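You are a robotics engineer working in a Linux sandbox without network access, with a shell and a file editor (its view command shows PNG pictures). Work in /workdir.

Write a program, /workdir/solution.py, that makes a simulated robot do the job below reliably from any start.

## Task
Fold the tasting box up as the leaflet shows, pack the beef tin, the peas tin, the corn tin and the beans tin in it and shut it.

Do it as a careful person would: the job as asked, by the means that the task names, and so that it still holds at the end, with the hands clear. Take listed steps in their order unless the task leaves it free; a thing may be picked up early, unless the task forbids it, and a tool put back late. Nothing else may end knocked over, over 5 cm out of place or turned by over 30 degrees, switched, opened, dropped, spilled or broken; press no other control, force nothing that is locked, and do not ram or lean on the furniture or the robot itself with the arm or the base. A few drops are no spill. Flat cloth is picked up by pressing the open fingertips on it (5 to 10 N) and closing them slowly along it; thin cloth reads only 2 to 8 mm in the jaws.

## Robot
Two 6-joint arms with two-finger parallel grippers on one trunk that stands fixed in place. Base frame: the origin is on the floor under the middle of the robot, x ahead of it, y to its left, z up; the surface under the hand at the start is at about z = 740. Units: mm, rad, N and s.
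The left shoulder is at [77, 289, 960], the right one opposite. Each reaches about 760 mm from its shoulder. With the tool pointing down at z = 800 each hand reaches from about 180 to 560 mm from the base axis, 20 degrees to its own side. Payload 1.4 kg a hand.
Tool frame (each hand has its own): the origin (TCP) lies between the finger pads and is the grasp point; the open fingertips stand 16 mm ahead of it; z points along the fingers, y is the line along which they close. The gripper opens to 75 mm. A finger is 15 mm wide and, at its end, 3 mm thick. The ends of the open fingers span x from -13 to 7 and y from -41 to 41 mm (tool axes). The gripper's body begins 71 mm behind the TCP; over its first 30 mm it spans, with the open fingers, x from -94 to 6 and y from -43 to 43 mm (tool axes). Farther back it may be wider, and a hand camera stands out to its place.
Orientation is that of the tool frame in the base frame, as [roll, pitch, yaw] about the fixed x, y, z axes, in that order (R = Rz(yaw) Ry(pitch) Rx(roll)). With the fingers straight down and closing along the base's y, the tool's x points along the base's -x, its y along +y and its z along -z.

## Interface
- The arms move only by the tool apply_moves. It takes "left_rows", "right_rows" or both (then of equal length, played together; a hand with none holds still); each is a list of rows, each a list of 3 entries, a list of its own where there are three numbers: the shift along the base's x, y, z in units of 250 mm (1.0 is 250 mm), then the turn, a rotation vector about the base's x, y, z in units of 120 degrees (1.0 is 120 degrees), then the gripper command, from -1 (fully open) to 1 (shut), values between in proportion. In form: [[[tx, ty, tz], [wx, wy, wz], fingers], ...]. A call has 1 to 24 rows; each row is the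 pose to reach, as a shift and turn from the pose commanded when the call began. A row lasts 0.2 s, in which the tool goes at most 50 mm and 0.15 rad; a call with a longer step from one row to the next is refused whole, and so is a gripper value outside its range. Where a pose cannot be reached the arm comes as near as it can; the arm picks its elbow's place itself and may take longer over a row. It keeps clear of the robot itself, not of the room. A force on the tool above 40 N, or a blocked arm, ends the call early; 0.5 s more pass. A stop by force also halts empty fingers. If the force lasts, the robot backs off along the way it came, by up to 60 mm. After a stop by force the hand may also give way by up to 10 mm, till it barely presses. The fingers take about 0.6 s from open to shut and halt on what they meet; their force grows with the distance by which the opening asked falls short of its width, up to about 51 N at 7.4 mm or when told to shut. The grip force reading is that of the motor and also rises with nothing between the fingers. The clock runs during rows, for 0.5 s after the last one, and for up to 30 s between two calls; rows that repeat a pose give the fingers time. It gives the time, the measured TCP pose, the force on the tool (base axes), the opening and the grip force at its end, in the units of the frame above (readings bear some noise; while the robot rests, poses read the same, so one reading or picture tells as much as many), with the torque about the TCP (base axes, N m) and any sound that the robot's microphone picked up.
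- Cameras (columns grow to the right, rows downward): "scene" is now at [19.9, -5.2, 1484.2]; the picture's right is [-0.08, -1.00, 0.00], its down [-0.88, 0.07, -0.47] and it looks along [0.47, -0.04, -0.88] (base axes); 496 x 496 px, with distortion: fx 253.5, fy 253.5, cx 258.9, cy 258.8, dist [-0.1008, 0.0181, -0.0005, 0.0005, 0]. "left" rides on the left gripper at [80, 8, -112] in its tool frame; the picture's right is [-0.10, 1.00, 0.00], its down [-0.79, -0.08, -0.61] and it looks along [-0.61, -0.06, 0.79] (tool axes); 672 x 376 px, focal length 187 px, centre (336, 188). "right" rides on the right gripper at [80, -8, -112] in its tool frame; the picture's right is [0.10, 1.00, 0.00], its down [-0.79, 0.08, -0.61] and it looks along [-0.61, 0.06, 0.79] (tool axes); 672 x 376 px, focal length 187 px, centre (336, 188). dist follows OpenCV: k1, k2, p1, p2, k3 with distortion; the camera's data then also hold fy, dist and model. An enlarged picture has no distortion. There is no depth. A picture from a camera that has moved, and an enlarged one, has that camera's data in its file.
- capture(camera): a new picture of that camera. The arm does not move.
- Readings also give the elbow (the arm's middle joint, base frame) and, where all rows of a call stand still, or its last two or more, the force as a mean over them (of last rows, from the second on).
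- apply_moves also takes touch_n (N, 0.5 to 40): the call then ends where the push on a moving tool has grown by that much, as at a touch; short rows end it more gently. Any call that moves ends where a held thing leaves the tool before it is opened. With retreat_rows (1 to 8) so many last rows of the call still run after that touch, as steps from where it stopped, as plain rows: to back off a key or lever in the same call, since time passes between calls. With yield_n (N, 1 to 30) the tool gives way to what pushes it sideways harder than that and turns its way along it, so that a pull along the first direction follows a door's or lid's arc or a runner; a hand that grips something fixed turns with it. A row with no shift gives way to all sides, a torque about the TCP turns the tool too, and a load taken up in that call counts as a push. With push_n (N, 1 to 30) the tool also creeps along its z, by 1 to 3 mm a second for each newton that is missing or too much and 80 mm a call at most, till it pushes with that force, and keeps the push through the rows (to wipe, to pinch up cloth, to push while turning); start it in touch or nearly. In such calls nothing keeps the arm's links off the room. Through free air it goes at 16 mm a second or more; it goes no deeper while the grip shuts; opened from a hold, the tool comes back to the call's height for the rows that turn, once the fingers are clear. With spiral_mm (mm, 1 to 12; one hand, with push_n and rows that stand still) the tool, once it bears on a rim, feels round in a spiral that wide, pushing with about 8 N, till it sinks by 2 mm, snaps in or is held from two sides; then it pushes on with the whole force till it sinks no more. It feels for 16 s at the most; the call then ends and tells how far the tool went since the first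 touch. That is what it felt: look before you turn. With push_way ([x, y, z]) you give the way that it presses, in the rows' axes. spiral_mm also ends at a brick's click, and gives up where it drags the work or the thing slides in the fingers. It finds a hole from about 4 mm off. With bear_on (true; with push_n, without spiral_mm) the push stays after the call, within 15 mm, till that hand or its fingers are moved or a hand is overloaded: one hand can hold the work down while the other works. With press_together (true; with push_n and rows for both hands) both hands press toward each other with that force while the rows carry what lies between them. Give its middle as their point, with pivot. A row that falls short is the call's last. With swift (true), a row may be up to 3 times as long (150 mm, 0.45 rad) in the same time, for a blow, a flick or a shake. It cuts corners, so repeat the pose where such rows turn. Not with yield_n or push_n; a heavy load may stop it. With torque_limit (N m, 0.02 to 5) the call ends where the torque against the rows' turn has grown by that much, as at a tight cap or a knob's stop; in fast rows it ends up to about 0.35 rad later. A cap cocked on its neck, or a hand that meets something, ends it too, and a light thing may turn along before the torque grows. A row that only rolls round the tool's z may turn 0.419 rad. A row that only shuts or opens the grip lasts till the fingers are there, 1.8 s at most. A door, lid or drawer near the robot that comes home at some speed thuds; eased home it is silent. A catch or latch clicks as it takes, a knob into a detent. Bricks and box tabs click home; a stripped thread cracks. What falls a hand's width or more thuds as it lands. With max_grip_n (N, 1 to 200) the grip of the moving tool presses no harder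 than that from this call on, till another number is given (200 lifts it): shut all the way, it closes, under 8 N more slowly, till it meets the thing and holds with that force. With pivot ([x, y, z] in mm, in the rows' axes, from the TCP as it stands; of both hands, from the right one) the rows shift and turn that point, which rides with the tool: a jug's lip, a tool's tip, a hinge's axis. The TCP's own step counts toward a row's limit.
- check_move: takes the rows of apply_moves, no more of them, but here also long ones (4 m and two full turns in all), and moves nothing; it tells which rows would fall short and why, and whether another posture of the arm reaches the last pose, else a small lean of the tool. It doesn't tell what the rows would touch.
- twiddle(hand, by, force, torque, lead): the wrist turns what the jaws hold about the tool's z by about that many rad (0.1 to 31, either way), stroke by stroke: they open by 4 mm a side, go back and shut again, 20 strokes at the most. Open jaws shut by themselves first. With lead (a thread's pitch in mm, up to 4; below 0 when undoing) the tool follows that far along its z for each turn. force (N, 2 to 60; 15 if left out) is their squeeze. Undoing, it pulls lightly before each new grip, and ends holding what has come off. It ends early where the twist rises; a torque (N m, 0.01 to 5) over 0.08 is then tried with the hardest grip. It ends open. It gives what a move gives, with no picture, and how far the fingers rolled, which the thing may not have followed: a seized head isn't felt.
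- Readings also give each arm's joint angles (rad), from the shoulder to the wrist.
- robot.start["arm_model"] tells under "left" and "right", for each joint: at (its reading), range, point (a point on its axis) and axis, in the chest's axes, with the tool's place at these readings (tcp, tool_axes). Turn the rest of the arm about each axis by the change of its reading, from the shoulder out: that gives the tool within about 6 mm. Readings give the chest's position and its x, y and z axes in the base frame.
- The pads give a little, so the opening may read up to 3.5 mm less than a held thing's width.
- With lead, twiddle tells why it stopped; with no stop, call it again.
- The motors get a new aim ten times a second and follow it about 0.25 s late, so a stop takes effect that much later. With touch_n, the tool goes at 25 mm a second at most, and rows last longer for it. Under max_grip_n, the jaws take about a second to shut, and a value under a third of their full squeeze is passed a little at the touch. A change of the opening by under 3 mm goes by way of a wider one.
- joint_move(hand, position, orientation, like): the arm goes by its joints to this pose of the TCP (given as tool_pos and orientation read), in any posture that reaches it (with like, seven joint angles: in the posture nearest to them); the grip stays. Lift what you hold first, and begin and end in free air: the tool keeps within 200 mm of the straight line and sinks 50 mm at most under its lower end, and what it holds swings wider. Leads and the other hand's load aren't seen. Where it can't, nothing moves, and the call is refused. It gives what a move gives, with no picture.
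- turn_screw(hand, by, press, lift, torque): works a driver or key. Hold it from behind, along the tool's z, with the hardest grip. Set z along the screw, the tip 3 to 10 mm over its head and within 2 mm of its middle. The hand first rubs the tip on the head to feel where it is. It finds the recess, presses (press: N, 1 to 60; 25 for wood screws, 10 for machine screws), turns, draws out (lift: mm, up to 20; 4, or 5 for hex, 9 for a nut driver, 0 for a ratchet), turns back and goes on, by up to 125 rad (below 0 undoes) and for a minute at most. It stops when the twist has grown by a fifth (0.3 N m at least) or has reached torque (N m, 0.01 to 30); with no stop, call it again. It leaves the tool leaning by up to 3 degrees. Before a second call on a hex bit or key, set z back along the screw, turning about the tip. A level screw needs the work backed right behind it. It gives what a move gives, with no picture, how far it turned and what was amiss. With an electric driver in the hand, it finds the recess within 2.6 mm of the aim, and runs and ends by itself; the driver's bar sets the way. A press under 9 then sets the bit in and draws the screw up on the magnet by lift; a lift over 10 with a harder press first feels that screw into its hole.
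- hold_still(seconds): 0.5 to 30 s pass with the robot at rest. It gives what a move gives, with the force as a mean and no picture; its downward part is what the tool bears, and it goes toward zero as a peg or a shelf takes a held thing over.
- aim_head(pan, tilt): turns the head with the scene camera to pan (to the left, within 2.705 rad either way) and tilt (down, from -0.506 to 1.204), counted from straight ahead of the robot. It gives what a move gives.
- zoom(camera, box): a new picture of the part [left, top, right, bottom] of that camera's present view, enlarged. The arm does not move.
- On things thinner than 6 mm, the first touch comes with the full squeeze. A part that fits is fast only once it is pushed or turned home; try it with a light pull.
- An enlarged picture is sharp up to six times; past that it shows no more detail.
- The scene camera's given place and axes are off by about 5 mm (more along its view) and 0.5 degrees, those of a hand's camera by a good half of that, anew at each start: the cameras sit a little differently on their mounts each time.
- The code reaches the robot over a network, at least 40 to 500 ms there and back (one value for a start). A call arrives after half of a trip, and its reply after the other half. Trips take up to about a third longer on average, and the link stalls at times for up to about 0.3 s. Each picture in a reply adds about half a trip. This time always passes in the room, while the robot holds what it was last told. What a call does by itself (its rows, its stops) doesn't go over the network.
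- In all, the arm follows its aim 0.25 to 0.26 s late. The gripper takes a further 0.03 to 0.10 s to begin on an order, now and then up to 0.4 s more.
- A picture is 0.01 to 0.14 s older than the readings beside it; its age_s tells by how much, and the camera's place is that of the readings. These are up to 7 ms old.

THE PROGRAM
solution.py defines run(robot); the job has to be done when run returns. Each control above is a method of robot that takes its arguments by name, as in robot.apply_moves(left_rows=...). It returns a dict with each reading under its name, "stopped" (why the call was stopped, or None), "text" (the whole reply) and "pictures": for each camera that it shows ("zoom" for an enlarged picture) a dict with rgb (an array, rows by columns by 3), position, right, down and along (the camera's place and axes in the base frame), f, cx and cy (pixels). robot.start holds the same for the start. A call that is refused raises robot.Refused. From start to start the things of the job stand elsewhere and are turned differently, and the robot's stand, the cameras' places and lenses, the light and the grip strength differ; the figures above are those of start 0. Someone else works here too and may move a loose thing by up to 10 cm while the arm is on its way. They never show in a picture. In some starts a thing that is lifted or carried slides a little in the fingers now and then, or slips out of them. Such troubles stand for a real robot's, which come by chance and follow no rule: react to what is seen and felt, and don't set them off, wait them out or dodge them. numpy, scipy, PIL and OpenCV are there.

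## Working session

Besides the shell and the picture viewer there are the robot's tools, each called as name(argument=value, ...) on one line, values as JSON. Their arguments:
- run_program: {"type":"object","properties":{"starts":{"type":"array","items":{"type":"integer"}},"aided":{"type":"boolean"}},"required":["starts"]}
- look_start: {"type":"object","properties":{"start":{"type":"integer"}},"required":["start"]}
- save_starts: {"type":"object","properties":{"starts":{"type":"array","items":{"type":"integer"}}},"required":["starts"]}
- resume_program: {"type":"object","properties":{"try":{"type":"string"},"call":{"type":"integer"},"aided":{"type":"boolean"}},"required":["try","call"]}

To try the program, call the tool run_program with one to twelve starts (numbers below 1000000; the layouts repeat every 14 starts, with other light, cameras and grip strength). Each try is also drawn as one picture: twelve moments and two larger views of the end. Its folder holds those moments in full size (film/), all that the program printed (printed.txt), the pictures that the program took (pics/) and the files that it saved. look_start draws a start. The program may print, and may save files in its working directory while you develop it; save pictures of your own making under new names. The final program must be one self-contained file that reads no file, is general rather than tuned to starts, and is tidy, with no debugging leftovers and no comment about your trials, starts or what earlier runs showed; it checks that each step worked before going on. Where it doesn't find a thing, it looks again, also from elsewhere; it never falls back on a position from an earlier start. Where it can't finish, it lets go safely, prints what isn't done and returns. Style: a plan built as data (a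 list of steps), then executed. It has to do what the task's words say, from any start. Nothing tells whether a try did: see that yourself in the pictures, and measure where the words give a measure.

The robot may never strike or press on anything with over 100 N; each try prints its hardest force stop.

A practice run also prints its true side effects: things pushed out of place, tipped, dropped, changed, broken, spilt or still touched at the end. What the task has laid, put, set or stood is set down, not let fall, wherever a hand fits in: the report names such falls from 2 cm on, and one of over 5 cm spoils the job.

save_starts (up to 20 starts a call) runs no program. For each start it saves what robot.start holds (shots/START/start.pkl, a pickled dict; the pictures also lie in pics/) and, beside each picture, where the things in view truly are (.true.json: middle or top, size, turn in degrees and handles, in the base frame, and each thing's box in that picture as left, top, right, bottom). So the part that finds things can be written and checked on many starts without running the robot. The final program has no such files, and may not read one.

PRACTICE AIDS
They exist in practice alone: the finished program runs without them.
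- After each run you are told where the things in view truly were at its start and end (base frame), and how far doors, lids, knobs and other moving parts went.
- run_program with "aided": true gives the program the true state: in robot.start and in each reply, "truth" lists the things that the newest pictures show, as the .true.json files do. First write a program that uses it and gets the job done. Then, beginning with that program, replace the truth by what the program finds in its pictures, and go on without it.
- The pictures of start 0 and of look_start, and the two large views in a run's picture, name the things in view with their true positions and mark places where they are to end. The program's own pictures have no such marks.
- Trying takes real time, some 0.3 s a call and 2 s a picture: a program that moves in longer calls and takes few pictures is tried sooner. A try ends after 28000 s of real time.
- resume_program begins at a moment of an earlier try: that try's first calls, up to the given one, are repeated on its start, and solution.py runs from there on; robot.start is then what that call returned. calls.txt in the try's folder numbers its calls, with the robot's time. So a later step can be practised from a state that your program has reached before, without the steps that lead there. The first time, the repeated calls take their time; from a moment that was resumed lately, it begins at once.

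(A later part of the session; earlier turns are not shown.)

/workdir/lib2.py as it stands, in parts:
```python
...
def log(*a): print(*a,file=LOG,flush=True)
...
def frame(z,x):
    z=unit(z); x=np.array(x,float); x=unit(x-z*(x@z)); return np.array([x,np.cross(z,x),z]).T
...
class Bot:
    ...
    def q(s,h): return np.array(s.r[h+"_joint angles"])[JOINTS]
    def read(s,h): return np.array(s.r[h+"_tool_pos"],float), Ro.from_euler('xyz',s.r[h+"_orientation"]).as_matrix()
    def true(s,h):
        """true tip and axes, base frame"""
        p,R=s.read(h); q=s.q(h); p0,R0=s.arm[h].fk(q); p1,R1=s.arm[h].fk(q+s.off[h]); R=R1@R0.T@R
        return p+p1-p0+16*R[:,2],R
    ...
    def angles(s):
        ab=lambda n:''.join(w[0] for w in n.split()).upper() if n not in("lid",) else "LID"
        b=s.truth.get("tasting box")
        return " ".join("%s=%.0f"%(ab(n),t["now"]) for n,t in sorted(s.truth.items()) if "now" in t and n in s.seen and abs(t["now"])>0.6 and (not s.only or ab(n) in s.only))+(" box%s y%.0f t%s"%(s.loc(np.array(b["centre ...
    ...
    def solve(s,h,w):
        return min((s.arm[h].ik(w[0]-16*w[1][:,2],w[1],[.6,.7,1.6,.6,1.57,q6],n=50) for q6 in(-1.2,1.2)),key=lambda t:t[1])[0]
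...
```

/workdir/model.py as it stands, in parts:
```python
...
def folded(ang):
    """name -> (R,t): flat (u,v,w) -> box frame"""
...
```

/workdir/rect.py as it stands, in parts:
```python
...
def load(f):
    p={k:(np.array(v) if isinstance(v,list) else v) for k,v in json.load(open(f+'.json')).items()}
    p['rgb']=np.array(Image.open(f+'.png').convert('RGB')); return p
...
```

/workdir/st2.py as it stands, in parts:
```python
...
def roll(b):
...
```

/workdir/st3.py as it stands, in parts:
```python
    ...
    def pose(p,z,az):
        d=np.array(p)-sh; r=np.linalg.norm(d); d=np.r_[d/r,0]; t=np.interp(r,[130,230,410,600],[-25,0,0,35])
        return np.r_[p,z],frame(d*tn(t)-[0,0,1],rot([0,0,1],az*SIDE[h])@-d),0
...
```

```bash
cd /workdir && cat > src/a_geometry.py <<'E'
"""Fold the tasting box, pack the four tins in it and shut it.

Lengths are in mm and angles in degrees unless a name or comment says otherwise.
Box frame: u to the right, v from the front wall to the lid, w up from the table,
with the origin under the middle of the box's floor. Moves are written for the
right hand and mirrored in u for the left.
"""
from collections import namedtuple

import cv2
import numpy as np
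from scipy.optimize import least_squares
from scipy.spatial.transform import Rotation, Slerp

HANDS = ("left", "right")
SIGN = {"left": -1, "right": 1}
OTHER = {"left": "right", "right": "left"}
TABLE = 740.0
UP = np.array([0.0, 0.0, 1.0])


class Hitch(Exception):
    """An action did not go as meant; the hands withdraw and the step is looked at again."""


# ---------------------------------------------------------------- geometry

def sin(angle):
    return np.sin(np.radians(angle))


def cos(angle):
    return np.cos(np.radians(angle))


def norm(vector):
    return float(np.linalg.norm(vector))


def unit(vector):
    return np.asarray(vector, float) / norm(vector)


def spin(axis, radians):
    """Rotation matrix about a unit axis."""
    x, y, z = axis
    k = np.array([[0, -z, y], [z, 0, -x], [-y, x, 0]])
    return np.eye(3) + np.sin(radians) * k + (1 - np.cos(radians)) * k @ k


def yawed(angle):
    return spin(UP, np.radians(angle))


def rotvec(matrix):
    return Rotation.from_matrix(matrix).as_rotvec()


def matrix_of(vector):
    return Rotation.from_rotvec(vector).as_matrix()


def tool_axes(along, spine):
    """Tool axes with z along the fingers and x, the camera's side, as near `spine` as can be."""
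    z = unit(along)
    x = unit(spine - z * np.dot(spine, z))
    return np.column_stack([x, np.cross(z, x), z])


def pointing(lean=0, tilt=0):
    """Fingers down, turned by `lean` toward the box's middle and by `tilt` toward +v."""
    return np.array([-sin(lean), cos(lean) * sin(tilt), -cos(lean) * cos(tilt)])


def compass(angle):
    """A level direction in the box frame: 0 is +v, 180 is -v and 270 is +u."""
    return np.array([-sin(angle), cos(angle), 0.0])


NEAR, OUTWARD = compass(180), compass(270)


class Way(namedtuple("Way", "point axes gap finger", defaults=(0.0, 0))):
    """A pose of a hand in the base frame, with the jaws `gap` apart. `point` is the tip of
    the finger on the tool's +y or -y side (finger 1 or -1), or the middle between the tips."""

    @property
    def tip(self):
        return self.point - self.axes[:, 1] * self.finger * self.gap / 2

    def moved(self, shift):
        return self._replace(point=self.point + shift)

    def raised(self, height):
        return self.moved(UP * height)

    def backed(self, distance):
        return self.moved(-distance * self.axes[:, 2])

    def opened(self, gap):
        return Way(self.tip, self.axes, gap)


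# ---------------------------------------------------------------- the box and the tins

CARD = 3.0
Panel = namedtuple("Panel", "parent crease outward outline")


def mirrored(half):
    return half + [(-u, v) for u, v in half[::-1]]


def blank_panels():
    """Each panel of the flat blank: its parent, a point on its crease, the way it
    lies from there and its outline, anticlockwise."""
    panels = {
        "floor": Panel(None, (0, 0), (0, 1), mirrored([(86.5, -74), (86.5, 74)])),
        "front wall": Panel("floor", (0, -74), (0, -1), mirrored([(87, -121), (87, -74)])),
        "wall top": Panel("front wall", (0, -121), (0, -1), mirrored([(83, -127.6), (83, -121)])),
        "inner wall": Panel("wall top", (0, -127.6), (0, -1),
                            mirrored([(62, -173.5), (80, -171.5), (83, -127.6)])),
        "back wall": Panel("floor", (0, 74), (0, 1), mirrored([(86, 74), (86, 121)])),
        "lid": Panel("back wall", (0, 121), (0, 1), mirrored([(82, 121), (82, 257)])),
        "tuck": Panel("lid", (0, 257), (0, 1), mirrored([(76, 257), (65, 296)])),
    }
    for hand, s in SIGN.items():
        side = hand + " side"
        for name, parent, (u, v), (du, dv), outline in (
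            ("side", "floor", (86.5, 0), (1, 0), [(86.5, -71), (133.5, -71), (133.5, 71), (86.5, 71)]),
            ("front ear", side, (110, -70.7), (0, -1),
             [(89, -129.5), (121, -129.5), (131.5, -110), (131.5, -70.7), (89, -70.7)]),
            ("back ear", side, (110, 70.7), (0, 1),
             [(89, 70.7), (131.5, 70.7), (131.5, 104.5), (121, 124), (89, 124)]),
            ("wing", "lid", (82, 190), (1, 0),
             [(82, 126), (89, 126), (97, 130), (105, 139), (113, 152), (120, 167), (120, 236), (82, 250)]),
        ):
            panels[f"{hand} {name}"] = Panel(parent, (s * u, v), (s * du, dv),
                                             [(s * a, b) for a, b in outline][::s])
    return panels


PANELS = blank_panels()
BLANK_OUTLINE = np.array(mirrored([
    (30, -171.5), (32, -174.5), (62, -174.5), (64, -171.5), (80, -171.5), (83, -122), (87, -122),
    (89, -129.5), (121, -129.5), (131.5, -110), (131.5, -71), (133.5, -71), (133.5, 71), (131.5, 71),
    (131.5, 104.5), (121, 124), (114, 124), (105, 139), (113, 152), (120, 167), (120, 236),
    (82, 250), (82, 257), (76, 257), (65, 296)]))


class Box:
    """Where the box lies (yaw 0: its lid away from the robot) and how far each crease is folded."""

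    def __init__(self, x, y, yaw, angles=None):
        self.pose = np.array([x, y, yaw], float)
        self.angles = dict(angles or dict.fromkeys(list(PANELS)[1:], 0.0))
        self.origin = np.array([x, y, TABLE])
        self.axes = yawed(yaw - 90)

    def __getitem__(self, crease):
        return self.angles[crease]

    def vector(self, hand, vector):
        return self.axes @ np.multiply(vector, (SIGN[hand], 1, 1))

    def local(self, hand, point):
        return self.axes.T @ (point - self.origin) * (SIGN[hand], 1, 1)

    def way(self, hand, point, along, spine, gap=0.0, finger=None):
        """A Way from box coordinates; `finger` is the direction in which the working finger lies."""
        axes = tool_axes(self.vector(hand, along), self.vector(hand, spine))
        side = 0 if finger is None else int(np.sign(axes[:, 1] @ self.vector(hand, finger)))
        return Way(self.origin + self.vector(hand, point), axes, gap, side)

    def slabs(self):
        """Each panel's outline in the base frame, on its lower and on its upper face."""
        frames, slabs = {None: (self.axes, self.origin)}, {}
        for name, (parent, crease, (du, dv), outline) in PANELS.items():
            fold = spin((dv, -du, 0), np.radians(self.angles.get(name, 0)))
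            hinge = np.array([*crease, CARD / 2])
            axes, origin = frames[parent]
            axes, origin = frames[name] = axes @ fold, origin + axes @ (hinge - fold @ hinge)
            lower = origin + np.array(outline) @ axes[:, :2].T
            slabs[name] = np.array([lower, lower + CARD * axes[:, 2]])
        return slabs


def on_lid(wall, lid, along, off=0):
    """(v, w) of a point `along` the lid from its crease and `off` its inner face."""
    slope = wall + lid
    return (74 + 47 * cos(wall) + along * cos(slope) - off * sin(slope),
            CARD / 2 + 47 * sin(wall) + along * sin(slope) + off * cos(slope))


TIN = np.array([66.0, 52.0, 20.0])
TIN_LABEL = np.array([57.0, 34.0])
TIN_CORNERS = np.array([(a, b, c) for c in (-1, 1) for a, b in ((-1, -1), (1, -1), (1, 1), (-1, 1))]) / 2
# Colours as (log red/green, log blue/green), counted from the white table top.
TIN_COLOURS = {"beef tin": (0.75, -0.05), "peas tin": (-0.42, -0.33),
               "corn tin": (0.19, -0.95), "beans tin": (-0.35, 0.38)}
CARD_COLOUR = np.array([0.16, -0.26])
Tin = namedtuple("Tin", "centre axes")


E
cat > src/b_motion.py <<'E'
# ---------------------------------------------------------------- the arms

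JOINTS = [0, 1, 3, 4, 5, 6]
TIP = 16.0
STROKE = 75.0
DOWN = [0, 0, -1]


class Arm:
    """One arm's kinematics. `offsets` (rad) turn its joint readings into the true angles,
    and `mount` is how its camera truly sits (shift and rotation vector in the tool frame)."""

    def __init__(self, model, chest):
        self.rest = np.array(model["at"])[JOINTS]
        self.limits = np.array(model["range"])[JOINTS].T + [[0.07], [-0.07]]
        self.limits[0, 2] += 0.2
        self.points = np.array(model["point"])[JOINTS] + chest
        self.directions = [unit(axis) for axis in np.array(model["axis"])[JOINTS]]
        self.axes = Rotation.from_matrix(np.transpose(model["tool_axes"])).as_matrix()
        self.tip = np.array(model["tcp"]) + chest + TIP * self.axes[:, 2]
        self.offsets, self.mount = np.zeros(6), np.zeros(6)

    def forward(self, joints, aside=0.0):
        """Place, axes and Jacobian of the point `aside` from the tip along the tool's y."""
        turn, shift, points, directions = np.eye(3), np.zeros(3), [], []
        for point, direction, angle in zip(self.points, self.directions, joints - self.rest):
            points.append(turn @ point + shift)
            directions.append(turn @ direction)
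            step = spin(directions[-1], angle)
            turn, shift = step @ turn, points[-1] + step @ (shift - points[-1])
        tip = turn @ (self.tip + aside * self.axes[:, 1]) + shift
        jacobian = np.vstack([np.cross(directions, tip - np.array(points)).T, np.transpose(directions)])
        return tip, turn @ self.axes, jacobian

    def inverse(self, way, joints):
        """Joint readings that bring the way's point there, with the tool turned off the way's
        axes by no more than the reach demands; also what is left of the distance and turn."""
        weights = np.array([1, 1, 1, 20, 20, 20])
        for _ in range(60):
            point, axes, jacobian = self.forward(joints + self.offsets, way.finger * way.gap / 2)
            error = np.r_[way.point - point, rotvec(way.axes @ axes.T)] * weights
            jacobian = jacobian * weights[:, None]
            for _ in range(2):
                step = np.linalg.solve(jacobian.T @ jacobian + 10 * np.eye(6), jacobian.T @ error)
                jacobian[:, np.where(step < 0, joints <= self.limits[0], joints >= self.limits[1])] = 0
            if norm(step) < 2e-4:
                break
            joints = np.clip(joints + step * min(1, 0.3 / np.abs(step).max()), *self.limits)
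        return joints, norm(error)

    def posture(self, way):
        seeds = [np.array([0.6, 0.7, 1.6, 0.6, 1.57, roll]) for roll in (-1.2, 1.2)]
        return min((self.inverse(way, seed) for seed in seeds), key=lambda found: found[1])

    def reachable(self, way):
        """The way itself, or the same point with the least turned tool that gets there."""
        joints, _ = self.posture(way)
        return Way(*self.forward(joints + self.offsets)[:2], way.gap), joints

    def corrected(self, way, joints, sign):
        """A read pose as it truly is (sign 1), or a true pose as it will read (sign -1)."""
        pair = self.forward(joints), self.forward(joints + self.offsets)
        (tip0, axes0, _), (tip1, axes1, _) = pair[::sign]
        return Way(way.tip + tip1 - tip0, axes1 @ axes0.T @ way.axes, way.gap)


class Hands:
    """Moves the fingertips along Ways and keeps track of what each arm was last told."""

    def __init__(self, robot):
        self.robot, self.reply, self.heard = robot, robot.start, []
        chest = np.array(robot.start["chest position"])
        self.arms = {hand: Arm(robot.start["arm_model"][hand], chest) for hand in HANDS}
        self.told, self.aim = {}, {}
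        for hand in HANDS:
            self.rebase(hand, min(STROKE, self.reply[hand + "_opening"]))

    def call(self, control, **arguments):
        try:
            reply = getattr(self.robot, control)(**arguments)
        except self.robot.Refused as refusal:
            raise Hitch(f"{control} was refused: {refusal}") from refusal
        if "left_tool_pos" in reply:
            self.reply = reply
        if reply.get("heard"):
            self.heard.append(reply["heard"])
        return reply

    def joints(self, hand):
        return np.array(self.reply[hand + "_joint angles"])[JOINTS]

    def reading(self, hand):
        axes = Rotation.from_euler("xyz", self.reply[hand + "_orientation"]).as_matrix()
        return Way(self.reply[hand + "_tool_pos"] + TIP * axes[:, 2], axes, self.reply[hand + "_opening"])

    def actual(self, hand):
        return self.arms[hand].corrected(self.reading(hand), self.joints(hand), 1)

    def fingertip(self, hand, way):
        """Where the way's working finger, or the middle between the tips, has got to."""
        now = self.actual(hand)
        return now.point + now.axes[:, 1] * way.finger * now.gap / 2

    def lag(self, hand):
        return self.actual(hand).point - self.aim[hand].point

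    def rebase(self, hand, gap=None):
        """Count further moves from where the hand is, after a call that moved its command."""
        gap = self.aim[hand].gap if gap is None else gap
        self.told[hand] = self.reading(hand).opened(gap)
        self.aim[hand] = self.actual(hand).opened(gap)

    def anchor(self, hand):
        """In free air: give the arm its aim anew, as an absolute pose."""
        told = self.told[hand]
        try:
            self.call("joint_move", hand=hand, position=told.backed(TIP).point.tolist(),
                      orientation=Rotation.from_matrix(told.axes).as_euler("xyz").tolist())
        except Hitch:
            aim = self.aim[hand]
            self.rebase(hand)
            self.go(hand, aim, rest=1)

    def rows(self, hand, ways, step):
        """The ways cut into rows, each as a pair: the true pose and the pose to tell the arm."""
        arm, rows = self.arms[hand], []
        start, joints = self.aim[hand], arm.posture(self.aim[hand])[0]
        for way in ways:
            end, end_joints = arm.reachable(way)
            turns = [start.axes, end.axes]
            if norm(rotvec(end.axes @ start.axes.T)) > 1:
                turns[1:1] = [arm.forward(q + arm.offsets)[1] for q in np.linspace(joints, end_joints, 13)[1:-1]]
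            sweep = max(norm(rotvec(b @ a.T)) for a, b in zip(turns, turns[1:])) * (len(turns) - 1)
            count = max(1, int(np.ceil(max(norm(end.point - start.point) / step, sweep / 0.12) - 1e-3)))
            turning = Slerp(np.linspace(0, 1, len(turns)), Rotation.from_matrix(turns))
            for share in np.linspace(0, 1, count + 1)[1:]:
                row = Way(start.point + share * (end.point - start.point), turning(share).as_matrix(),
                          start.gap + share * (end.gap - start.gap))
                joints, _ = arm.inverse(row, joints)
                row = Way(*arm.forward(joints + arm.offsets)[:2], row.gap)
                rows.append((row, arm.corrected(row, joints, -1)))
            start = end
        return rows

    def row_of(self, hand, told):
        start = self.told[hand]
        return [((told.backed(TIP).point - start.backed(TIP).point) / 250).tolist(),
                (rotvec(told.axes @ start.axes.T) / np.radians(120)).tolist(),
                float(np.clip(1 - 2 * told.gap / STROKE, -1, 1))]

    def go(self, hand, ways, **options):
        self.move({hand: [ways] if isinstance(ways, Way) else ways}, **options)

    def move(self, ways, step=36, rest=0, slack=35, carrying=False, **options):
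        """Take each hand through its ways, `step` a row, and stand for `rest` rows at the end.
        A hand that ends more than `slack` off its aim has been held up."""
        rows = {hand: self.rows(hand, path, step) for hand, path in ways.items()}
        count = max(map(len, rows.values())) + rest
        rows = {hand: part + part[-1:] * (count - len(part)) for hand, part in rows.items()}
        for first in range(0, count, 24):
            parts = {hand: part[first:first + 24] for hand, part in rows.items()}
            stop = self.call("apply_moves", **options, **{
                hand + "_rows": [self.row_of(hand, told) for _, told in part] for hand, part in parts.items()
            })["stopped"]
            for hand, part in parts.items():
                self.aim[hand], self.told[hand] = part[-1]
            if not stop and all(norm(self.lag(hand)) < slack for hand in ways):
                continue
            for hand in ways:
                self.rebase(hand)
            if carrying or "held thing left" not in (stop or ""):
                raise Hitch(stop or "a hand did not get where it was sent")
            reached = first + int(stop.split("row ")[1].split()[0]) - 1
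            remaining = {hand: [aim for aim, _ in part[reached:]] for hand, part in rows.items()}
            return self.move(remaining, step=min(40, 1.3 * step), slack=slack, **options)

    def settle(self, hand, way, **options):
        """Go to the way and make up for the sag; gives the shift of the aim that this took."""
        shift = np.zeros(3)
        for attempt in range(3):
            self.go(hand, way.moved(shift), rest=1, **options)
            miss = way.point - self.fingertip(hand, way)
            if np.abs(miss).max() < 1.5 or attempt == 2:
                return shift
            shift = shift + 0.8 * miss

    def approach(self, hand, way, clearance=150, **options):
        """Cross at `clearance` over the table and come straight down to the way."""
        height, here = TABLE + clearance, self.aim[hand]
        above = [pose.raised(height - pose.point[2]) for pose in (here, way) if pose.point[2] < height - 10]
        self.go(hand, above + [way], rest=1, **options)

    def press(self, hand, force, **options):
        """Creep down from just above something till the fingers push on it."""
        self.go(hand, self.aim[hand], rest=2, slack=90, push_n=force, push_way=DOWN, **options)
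        self.rebase(hand)

    def grip(self, hand, gap, **options):
        self.go(hand, self.aim[hand].opened(gap), rest=3, **options)

    def lift(self, hand, height):
        self.go(hand, self.aim[hand].raised(height))
        self.anchor(hand)

    def park(self, hands=HANDS):
        """Up and out to the sides, where the arms hide nothing from the head."""
        ways = {}
        for hand in hands:
            here = self.aim[hand]
            home = Way(np.array([250, -SIGN[hand] * 430, TABLE + 180]), tool_axes(DOWN, (-1, 0, 0)), here.gap)
            if norm(here.point - home.point) > 5:
                ways[hand] = [here.raised(max(0, TABLE + 140 - here.point[2])), home]
        if ways:
            self.move(ways)
        for hand in ways:
            self.anchor(hand)


E
python3 - <<'E'
exec(open('/workdir/src/a_geometry.py').read()); exec(open('/workdir/src/b_motion.py').read())
import pickle,time
np.set_printoptions(precision=2,suppress=True,linewidth=170)
st=pickle.load(open('/workdir/shots/3/start.pkl','rb'))
class R: start=st
H=Hands(R); a=H.arms['right']; print(a.limits, H.reading('right').point, a.forward(H.joints('right'))[0])
for x in (180,200,220,250,300,400,450,480,500,550,600,650):
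  o=''
  for t,w in((0,10),(0,120),(20,10)):
    b=Box(x,0,0); way=b.way('right',(20,0,w),pointing(0,t),OUTWARD); t0=time.time(); q,e=a.posture(way); r,_=a.reachable(way)
    o+=' | %5.1f %4.1f q3 %.2f q4 %.2f'%(np.degrees(norm(rotvec(r.axes@way.axes.T))),norm(r.point-way.point),q[2],q[3])
  print(x,o,'%.0fms'%((time.time()-t0)*500))
E
```

```text
[[-2.51 -1.47  0.3  -1.47  0.1  -1.99]
 [ 2.95  1.99  2.98  1.47  3.04  1.99]] [269.66 -53.81 936.6 ] [269.65 -53.87 936.54]
180  |   0.0  0.0 q3 2.00 q4 0.56 |   0.0  0.0 q3 1.83 q4 0.96 |   0.0  0.0 q3 2.11 q4 0.42 8ms
200  |   0.0  0.0 q3 1.96 q4 0.58 |   0.0  0.0 q3 1.80 q4 0.97 |   0.0  0.0 q3 2.10 q4 0.40 7ms
220  |   0.0  0.0 q3 1.92 q4 0.60 |   0.0  0.0 q3 1.75 q4 0.98 |   0.0  0.0 q3 2.08 q4 0.39 7ms
250  |   0.0  0.0 q3 1.85 q4 0.63 |   0.0  0.0 q3 1.68 q4 1.01 |   0.0  0.0 q3 2.04 q4 0.38 8ms
300  |   0.0  0.0 q3 1.69 q4 0.70 |   0.0  0.0 q3 1.52 q4 1.06 |   0.0  0.0 q3 1.95 q4 0.38 8ms
400  |   0.0  0.0 q3 1.25 q4 0.92 |   0.0  0.0 q3 1.04 q4 1.26 |   0.0  0.0 q3 1.66 q4 0.45 7ms
450  |   0.0  0.0 q3 0.89 q4 1.09 |   0.5  0.0 q3 0.57 q4 1.47 |   0.0  0.0 q3 1.46 q4 0.53 7ms
480  |   0.0  0.0 q3 0.48 q4 1.30 |   4.6  0.1 q3 0.43 q4 1.47 |   0.0  0.0 q3 1.31 q4 0.59 8ms
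500  |   2.8  0.1 q3 0.30 q4 1.34 |   8.3  0.4 q3 0.30 q4 1.47 |   0.0  0.0 q3 1.19 q4 0.64 8ms
550  |  11.7  0.3 q3 0.30 q4 1.18 |  16.4  0.4 q3 0.30 q4 1.31 |   0.0  0.0 q3 0.79 q4 0.83 11ms
600  |  21.0  0.6 q3 0.30 q4 1.01 |  25.2  0.7 q3 0.30 q4 1.14 |   4.6  0.1 q3 0.30 q4 0.98 8ms
650  |  31.0  0.9 q3 0.30 q4 0.80 |  34.6  1.0 q3 0.30 q4 0.94 |  14.2  0.4 q3 0.30 q4 0.77 9ms
```

```bash
cd /workdir && python3 - <<'E'
s=open('src/a_geometry.py').read()
s=s.replace("""(131.5, 104.5), (121, 124), (114, 124), (105, 139), (113, 152), (120, 167), (120, 236),
    (82, 250), (82, 257), (76, 257), (65, 296)]))""","""(131.5, 104.5), (121, 124), (89, 124), (89, 126), (97, 130), (105, 139), (113, 152), (120, 167),
    (120, 236), (82, 250), (82, 257), (76, 257), (65, 296)]))""")
open('src/a_geometry.py','w').write(s)
E
cat > src/c_vision.py <<'E'
# ---------------------------------------------------------------- pictures

class Picture:
    """A camera's picture with its place; `colours` and `brightness` are given per pixel."""

    def __init__(self, shot):
        self.position = np.array(shot["position"], float)
        self.axes = Rotation.from_matrix(np.column_stack([shot["right"], shot["down"], shot["along"]])).as_matrix()
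        self.focal = np.array([shot["f"], shot.get("fy", shot["f"])])
        self.centre = np.array([shot["cx"], shot["cy"]]) - 0.5
        self.distortion = shot.get("dist")
        self.rgb = cv2.GaussianBlur(shot["rgb"].astype(np.float32), (0, 0), 0.6)
        self.brightness = self.rgb.mean(axis=2)
        self.colours = np.log((self.rgb[..., ::2] + 8) / (self.rgb[..., 1:2] + 8))
        self.clear = np.ones_like(self.brightness)

    def project(self, points, position=None, axes=None):
        position, axes = (self.position, self.axes) if position is None else (position, axes)
        rays = (points - position) @ axes
        plane = rays[..., :2] / np.maximum(rays[..., 2:], 1.0)
        if self.distortion is not None:
            k1, k2, p1, p2, k3 = self.distortion
            x, y, r = plane[..., 0], plane[..., 1], (plane ** 2).sum(axis=-1)
            scale = 1 + k1 * r + k2 * r ** 2 + k3 * r ** 3
            plane = np.stack([x * scale + 2 * p1 * x * y + p2 * (r + 2 * x * x),
                              y * scale + p1 * (r + 2 * y * y) + 2 * p2 * x * y], axis=-1)
        return self.centre + self.focal * plane

    def scale(self, point):
        """Pixels per mm at that point."""
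        return self.focal[0] / max(1.0, (point - self.position) @ self.axes[:, 2])

    def sample(self, layer, pixels):
        pixels = pixels.astype(np.float32)
        return cv2.remap(layer, pixels[..., 0], pixels[..., 1], cv2.INTER_LINEAR)

    def from_above(self, layer, height, cell):
        """The layer on a level grid over the table (rows along x, columns along y), and the grid."""
        x, y = np.meshgrid(np.arange(60, 880, cell), np.arange(-600, 640, cell), indexing="ij")
        grid = np.stack([x, y, np.full(x.shape, height)], axis=-1)
        return self.sample(layer, self.project(grid)), grid

    def paint(self, canvas, points, value=255):
        """Fill the convex hull of the points' image."""
        pixels = np.clip(self.project(points.reshape(-1, 3)), -4000, 4000)
        cv2.fillConvexPoly(canvas, cv2.convexHull((16 * pixels).round().astype(np.int32)), value, cv2.LINE_AA, 4)

    def canvas(self):
        return np.zeros(self.brightness.shape, np.uint8)

    def white(self):
        return np.median(self.colours[self.brightness > np.percentile(self.brightness, 75)], axis=0)

    def likeness(self, colour):
        """From -1 to 1: whether a pixel has the hue of `colour` and about half its strength or more."""
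        colour = np.float32(colour)
        share = self.colours @ colour / (colour @ colour)
        astray = np.linalg.norm(self.colours - share[..., None] * colour, axis=2) / norm(colour)
        return np.clip(4 * (share - 0.42 - astray), -1, 1) * self.clear


def climb(score, start, moves, scales):
    """Pattern search: the nearby values with the best score, and that score."""
    best, top = np.array(start, float), score(start)
    for scale in scales:
        for _ in range(8):
            before = top
            for move in [sign * scale * move for move in moves for sign in (1, -1)]:
                while (value := score(best + move)) > top:
                    best, top = best + move, value
            if top == before:
                break
    return best, top


# ---------------------------------------------------------------- seeing the flat blank

def outline_marks():
    """Points along the blank's longer edges and their outward normals, in the box frame."""
    points, normals = [], []
    for a, b in zip(BLANK_OUTLINE, np.roll(BLANK_OUTLINE, -1, axis=0)):
        length, (du, dv) = norm(b - a), unit(b - a)
        if length >= 12:
            for along in np.linspace(2.5, length - 2.5, int(length / 4)):
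                points.append((a[0] + du * along, a[1] + dv * along, CARD))
                normals.append((dv, -du, 0))
    return np.array(points), np.array(normals)


def card_edges(picture, pixels, normals, reach):
    """Where card gives way to the table along each normal, and whether it does."""
    along = np.arange(-reach - 3, reach + 3.1, 0.5)
    probes = pixels[:, None] + normals[:, None] * along[:, None]
    blue, bright, brown = (picture.sample(layer, probes) for layer in (
        np.ascontiguousarray(picture.rgb[..., 2]), picture.brightness,
        picture.colours[..., 0] - picture.colours[..., 1]))
    rise = (blue[:, 7:-5] - blue[:, 5:-7]) * (
        (brown[:, :-12] - brown[:, 12:] > 0.2) & (bright[:, :-12] > 45) & (bright[:, 12:] > 60))
    return pixels + normals * along[6:-6][rise.argmax(axis=1), None], rise.max(axis=1) > 5


def camera_over_blank(picture, box, reaches):
    """The camera's place and axes in the box frame, from the flat blank's outline, or None."""
    points, normals = outline_marks()
    points, normals = box.origin + points @ box.axes.T, normals @ box.axes.T
    points[((picture.position - points) * normals).sum(axis=1) > 0, 2] -= CARD
    tangents = np.cross(UP, normals)

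    def camera(change):
        return picture.position + change[:3], matrix_of(change[3:] / 100) @ picture.axes

    change = np.zeros(6)
    for reach in reaches:
        pixels = picture.project(points, *camera(change))
        across = (picture.project(points + tangents, *camera(change)) - pixels)[:, ::-1] * (-1, 1)
        across /= np.linalg.norm(across, axis=1, keepdims=True) + 1e-9
        edges, found = card_edges(picture, pixels, across, reach)
        if found.sum() < 60:
            return None
        fit = least_squares(lambda x: np.r_[((picture.project(points, *camera(x)) - edges) * across)
                                            .sum(axis=1)[found], 0.03 * x],
                            change, loss="cauchy", f_scale=max(0.5, reach / 6))
        change = fit.x
    position, axes = camera(change)
    good = (np.abs(fit.fun) < 1).sum() > max(60, 0.7 * found.sum())
    return (box.axes.T @ (position - box.origin), box.axes.T @ axes) if good else None


# ---------------------------------------------------------------- seeing the box

RANGES = {"side": (0, 115), "ear": (-50, 130), "wall": (0, 100), "top": (-10, 100),
          "lid": (-15, 100), "tuck": (-10, 110), "wing": (0, 120)}


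def card_layer(picture):
    """From -1 (table) to 1 (card)."""
    share = (picture.colours[..., 0] - picture.colours[..., 1]) / (CARD_COLOUR[0] - CARD_COLOUR[1])
    return np.float32(np.clip(4 * (share - 0.55), -1, 1) * picture.clear)


def rim_layer(picture):
    """High where the dark flutes show in a cut edge."""
    around = cv2.medianBlur(picture.brightness.astype(np.uint8), 15).astype(np.float32) + 5
    darker = cv2.GaussianBlur(np.abs(1 - (picture.brightness + 5) / around), (0, 0), 0.8)
    return np.float32((np.clip(darker / 0.12, 0, 2) - 0.7) * picture.clear)


def fluted_edges():
    """For each panel, the corners at which its cut edges across the flutes begin."""
    return {name: [i for i, (a, b) in enumerate(zip(panel.outline, panel.outline[1:] + panel.outline[:1]))
                   if abs(b[1] - a[1]) > 1.5 * abs(b[0] - a[0]) and max(abs(a[0]), abs(b[0])) > 100]
            for name, panel in PANELS.items()}


FLUTED = fluted_edges()


def draw_box(picture, box):
    """The box as the picture should show it: where there is card, and where fluted edges."""
    card, rims = picture.canvas(), picture.canvas()
    for name, slab in sorted(box.slabs().items(), key=lambda item: item[1][..., 2].max()):
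        picture.paint(card, slab)
        picture.paint(rims, slab, 0)
        for i in FLUTED[name]:
            rim = slab[:, [i, (i + 1) % slab.shape[1]]]
            if np.cross(rim[0, 1] - rim[0, 0], rim[1, 0] - rim[0, 0]) @ unit(picture.position - rim[0, 0]) > 0:
                picture.paint(rims, rim)
    return card, rims


def fit_box(pictures, guess, creases):
    """The box that suits the pictures best, with its pose and the named creases left free."""
    layers = [(picture, card_layer(picture), rim_layer(picture), 255 * picture.scale(guess.origin) ** 2)
              for picture in pictures]
    start = np.r_[guess.pose, [guess[crease] for crease in creases]]

    def build(values):
        return Box(*values[:3], {**guess.angles, **dict(zip(creases, values[3:]))})

    def score(values):
        total = -0.3 * np.abs(values - start)[3:].sum()
        for picture, card_seen, rims_seen, area in layers:
            card, rims = draw_box(picture, build(values))
            total += (np.vdot(card_seen, np.float32(card)) + np.vdot(rims_seen, np.float32(rims))) / area
        return total

    singles = np.diag([1, 1, 0.4] + [1.5] * len(creases))
    pairs = [singles[3 + i] - singles[3 + creases.index(PANELS[crease].parent)]
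             for i, crease in enumerate(creases) if PANELS[crease].parent in creases]
    values, _ = climb(score, start, singles[:3], (4, 2))
    for i, crease in 2 * list(enumerate(creases, 3)):
        tries = [np.r_[values[:i], angle, values[i + 1:]] for angle in np.arange(*RANGES[crease.split()[-1]], 3)]
        values = max(tries + [values], key=score)
    return build(climb(score, values, [*singles, *pairs], (2, 1, 0.5, 0.25))[0])


def misfit(picture, box):
    """By how much the card's outline is off the box's, on average; large if too little shows."""
    card, _ = draw_box(picture, box)
    width = 2 * int(8 * picture.scale(box.origin)) + 1
    band = (cv2.morphologyEx(card, cv2.MORPH_GRADIENT, np.ones((width, width))) > 127) & (picture.clear > 0)
    wrong = band & (card_layer(picture) * (card - 127.5) < -64)
    return 16 * wrong.sum() / band.sum() if band.sum() > 300 * width * picture.scale(box.origin) / 2 else 16.0


def search_box(picture, shape):
    """The rough pose of a box folded like `shape`, wherever it lies."""
    cell = 4.0
    seen, grid = picture.from_above(card_layer(picture), TABLE + CARD, cell)
    card, _ = picture.from_above(np.float32(draw_box(picture, shape)[0] > 127), TABLE + CARD, cell)
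    middle = (shape.origin[1::-1] - grid[0, 0, 1::-1]) / cell
    best = (-np.inf,)
    for turn in range(-180, 180, 4):
        warp = cv2.getRotationMatrix2D(tuple(middle), turn, 1)
        warp[:, 2] += 90 - middle
        inside = cv2.warpAffine(card, warp, (181, 181))
        ring = cv2.dilate(inside, np.ones((9, 9))) - inside
        match = cv2.filter2D(seen, -1, inside / inside.sum() - ring / ring.sum(), borderType=cv2.BORDER_CONSTANT)
        best = max(best, (match.max(), *grid.reshape(-1, 3)[match.argmax(), :2], shape.pose[2] + turn))
    return Box(best[1], best[2], (best[3] + 180) % 360 - 180, shape.angles)


def front_edge(picture):
    """The x from which on the white table top is seen."""
    white = (np.linalg.norm(picture.colours, axis=2) < 0.12) & (
        picture.brightness > 0.65 * np.percentile(picture.brightness, 80))
    seen, grid = picture.from_above(np.float32(white), TABLE, 3.0)
    runs = cv2.erode(seen, np.ones((7, 1)), anchor=(0, 0))[:, np.abs(grid[0, :, 1] - 50) < 250] > 0.5
    return float(np.percentile(grid[runs.argmax(axis=0), 0, 0][runs.any(axis=0)], 30))


# ---------------------------------------------------------------- seeing the tins

def fit_tin(picture, name, build, start, moves):
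    """The tin, of those that `build` makes of some values, that suits the picture best,
    and how well it does, from -1 to 1."""
    like = np.float32(picture.likeness(TIN_COLOURS[name]))

    def coloured(values):
        tin, canvas = build(values), picture.canvas()
        picture.paint(canvas, tin.centre + (TIN_CORNERS * TIN) @ tin.axes.T)
        picture.paint(canvas, tin.centre + (TIN_CORNERS[4:] * (*TIN_LABEL, TIN[2])) @ tin.axes.T, 0)
        return np.float32(canvas)

    values, _ = climb(lambda values: np.vdot(like, coloured(values)), start, moves, (8, 4, 2, 1, 0.5, 0.25))
    inside = coloured(values) > 127
    width = 2 * int(6 * picture.scale(build(values).centre)) + 1
    around = (cv2.dilate(np.uint8(inside), np.ones((width, width))) > 0) & ~inside
    if (inside * picture.clear).sum() < 500 * picture.scale(build(values).centre) ** 2:
        return build(values), -1.0
    return build(values), float(like[inside].mean() - like[around].mean()) / 2


def lying_tin(picture, name, base):
    """The tin lying on a surface at height `base`, wherever the picture shows it, or None."""
    cell = 2.0
    seen, grid = picture.from_above(np.float32(picture.likeness(TIN_COLOURS[name]) > 0), base + TIN[2], cell)
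    radius = np.hypot(*np.mgrid[-32:33, -32:33]) * cell
    kernel = np.float32(np.select([radius < 17, radius < 42, radius < 50, radius < 64], [-1.5, 1, 0, -1]))
    match = cv2.filter2D(seen, -1, kernel)
    for _ in range(3):
        peak = grid.reshape(-1, 3)[match.argmax()]
        match[np.linalg.norm(grid - peak, axis=2) < 50] = -np.inf
        tin, quality = max((fit_tin(picture, name, lambda v: Tin(np.r_[v[:2], base + TIN[2] / 2], yawed(v[2])),
                                    np.r_[peak[:2], yaw], np.diag([1, 1, 2])) for yaw in (0, 60, 120)),
                           key=lambda found: found[1])
        if quality > 0.5:
            return tin
    return None


E
cat > t10.py <<'E'
for f in 'a_geometry b_motion c_vision'.split(): exec(open(f'/workdir/src/{f}.py').read())
import pickle,time,json,glob
np.set_printoptions(precision=1,suppress=True,linewidth=170)
for s in range(14):
    st=pickle.load(open(f'/workdir/shots/{s}/start.pkl','rb')); T={t['name']:t for f in glob.glob(f'shots/{s}/pics/*.true.json') for t in json.load(open(f))['things']}
    p=Picture(st['pictures']['scene']); w=p.white(); p.colours-=w; t0=time.time()
    b=search_box(p,Box(400,0,0)); t1=time.time(); b=fit_box([p],b,[]); tb=T['tasting box']
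    o='%2d w%s box err %s misfit %.1f edge %.0f (%.1fs %.1fs)'%(s,(w*100).round(),b.pose-[*tb['centre'][:2],tb['yaw']+90],misfit(p,b),front_edge(p),t1-t0,time.time()-t1); t0=time.time()
    for n in TIN_COLOURS:
        t=lying_tin(p,n,TABLE); o+=' %s'%(None if t is None else np.r_[(t.centre-T[n]['centre'])[:2],(np.degrees(np.arctan2(t.axes[1,0],t.axes[0,0]))-T[n]['yaw']+90)%180-90].round().astype(int))
    print(o,'%.1fs'%(time.time()-t0))
E
python3 t10.py
```

```text
 0 w[ 1. -2.] box err [ 4.5 -4.5  0.6] misfit 1.7 edge 195 (2.0s 0.5s) None None None None 2.3s
 1 w[ 5. -3.] box err [-5.5  4.8  0. ] misfit 4.0 edge 180 (1.9s 0.4s) None None None None 2.1s
 2 w[ 3. -4.] box err [-0.2 -1.   0.5] misfit 3.6 edge 246 (1.9s 0.4s) None None None None 2.4s
 3 w[2. 0.] box err [-4.5  1.   0.9] misfit 2.1 edge 192 (1.9s 0.4s) None None None None 2.0s
 4 w[ 1. -5.] box err [-14.    5.5   0.4] misfit 4.0 edge 183 (1.9s 0.4s) None None None None 2.0s
 5 w[2. 1.] box err [-3.  -1.5  0. ] misfit 3.1 edge 186 (1.8s 0.3s) None None None None 2.0s
 6 w[ 4. -4.] box err [1.2 3.  0.2] misfit 0.8 edge 195 (1.8s 0.5s) None None None None 1.9s
 7 w[ 3. -6.] box err [24.  13.2 -0.1] misfit 4.6 edge 198 (1.9s 0.3s) None None None None 2.1s
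 8 w[ 4. -6.] box err [ 1.  -2.8  1.3] misfit 3.0 edge 246 (1.9s 0.4s) None None None None 2.0s
 9 w[ 4. -1.] box err [-1.8  1.  -1. ] misfit 2.9 edge 297 (1.8s 0.3s) None None [ 4 -3  0] None 1.8s
10 w[ 3. -7.] box err [ 5.8 -2.2  0.4] misfit 2.6 edge 198 (1.8s 0.3s) None None [ 7 -3  3] None 1.7s
11 w[-0. -5.] box err [ 1.5 -7.5 -0.2] misfit 1.6 edge 195 (1.8s 0.3s) None None None None 1.9s
12 w[ 4. -3.] box err [ 0.5 10.2  0.8] misfit 2.7 edge 189 (1.8s 0.4s) None None None None 2.0s
13 w[ 3. -1.] box err [ 1.  -7.   0.6] misfit 3.4 edge 195 (1.9s 0.3s) None None None None 2.0s
```

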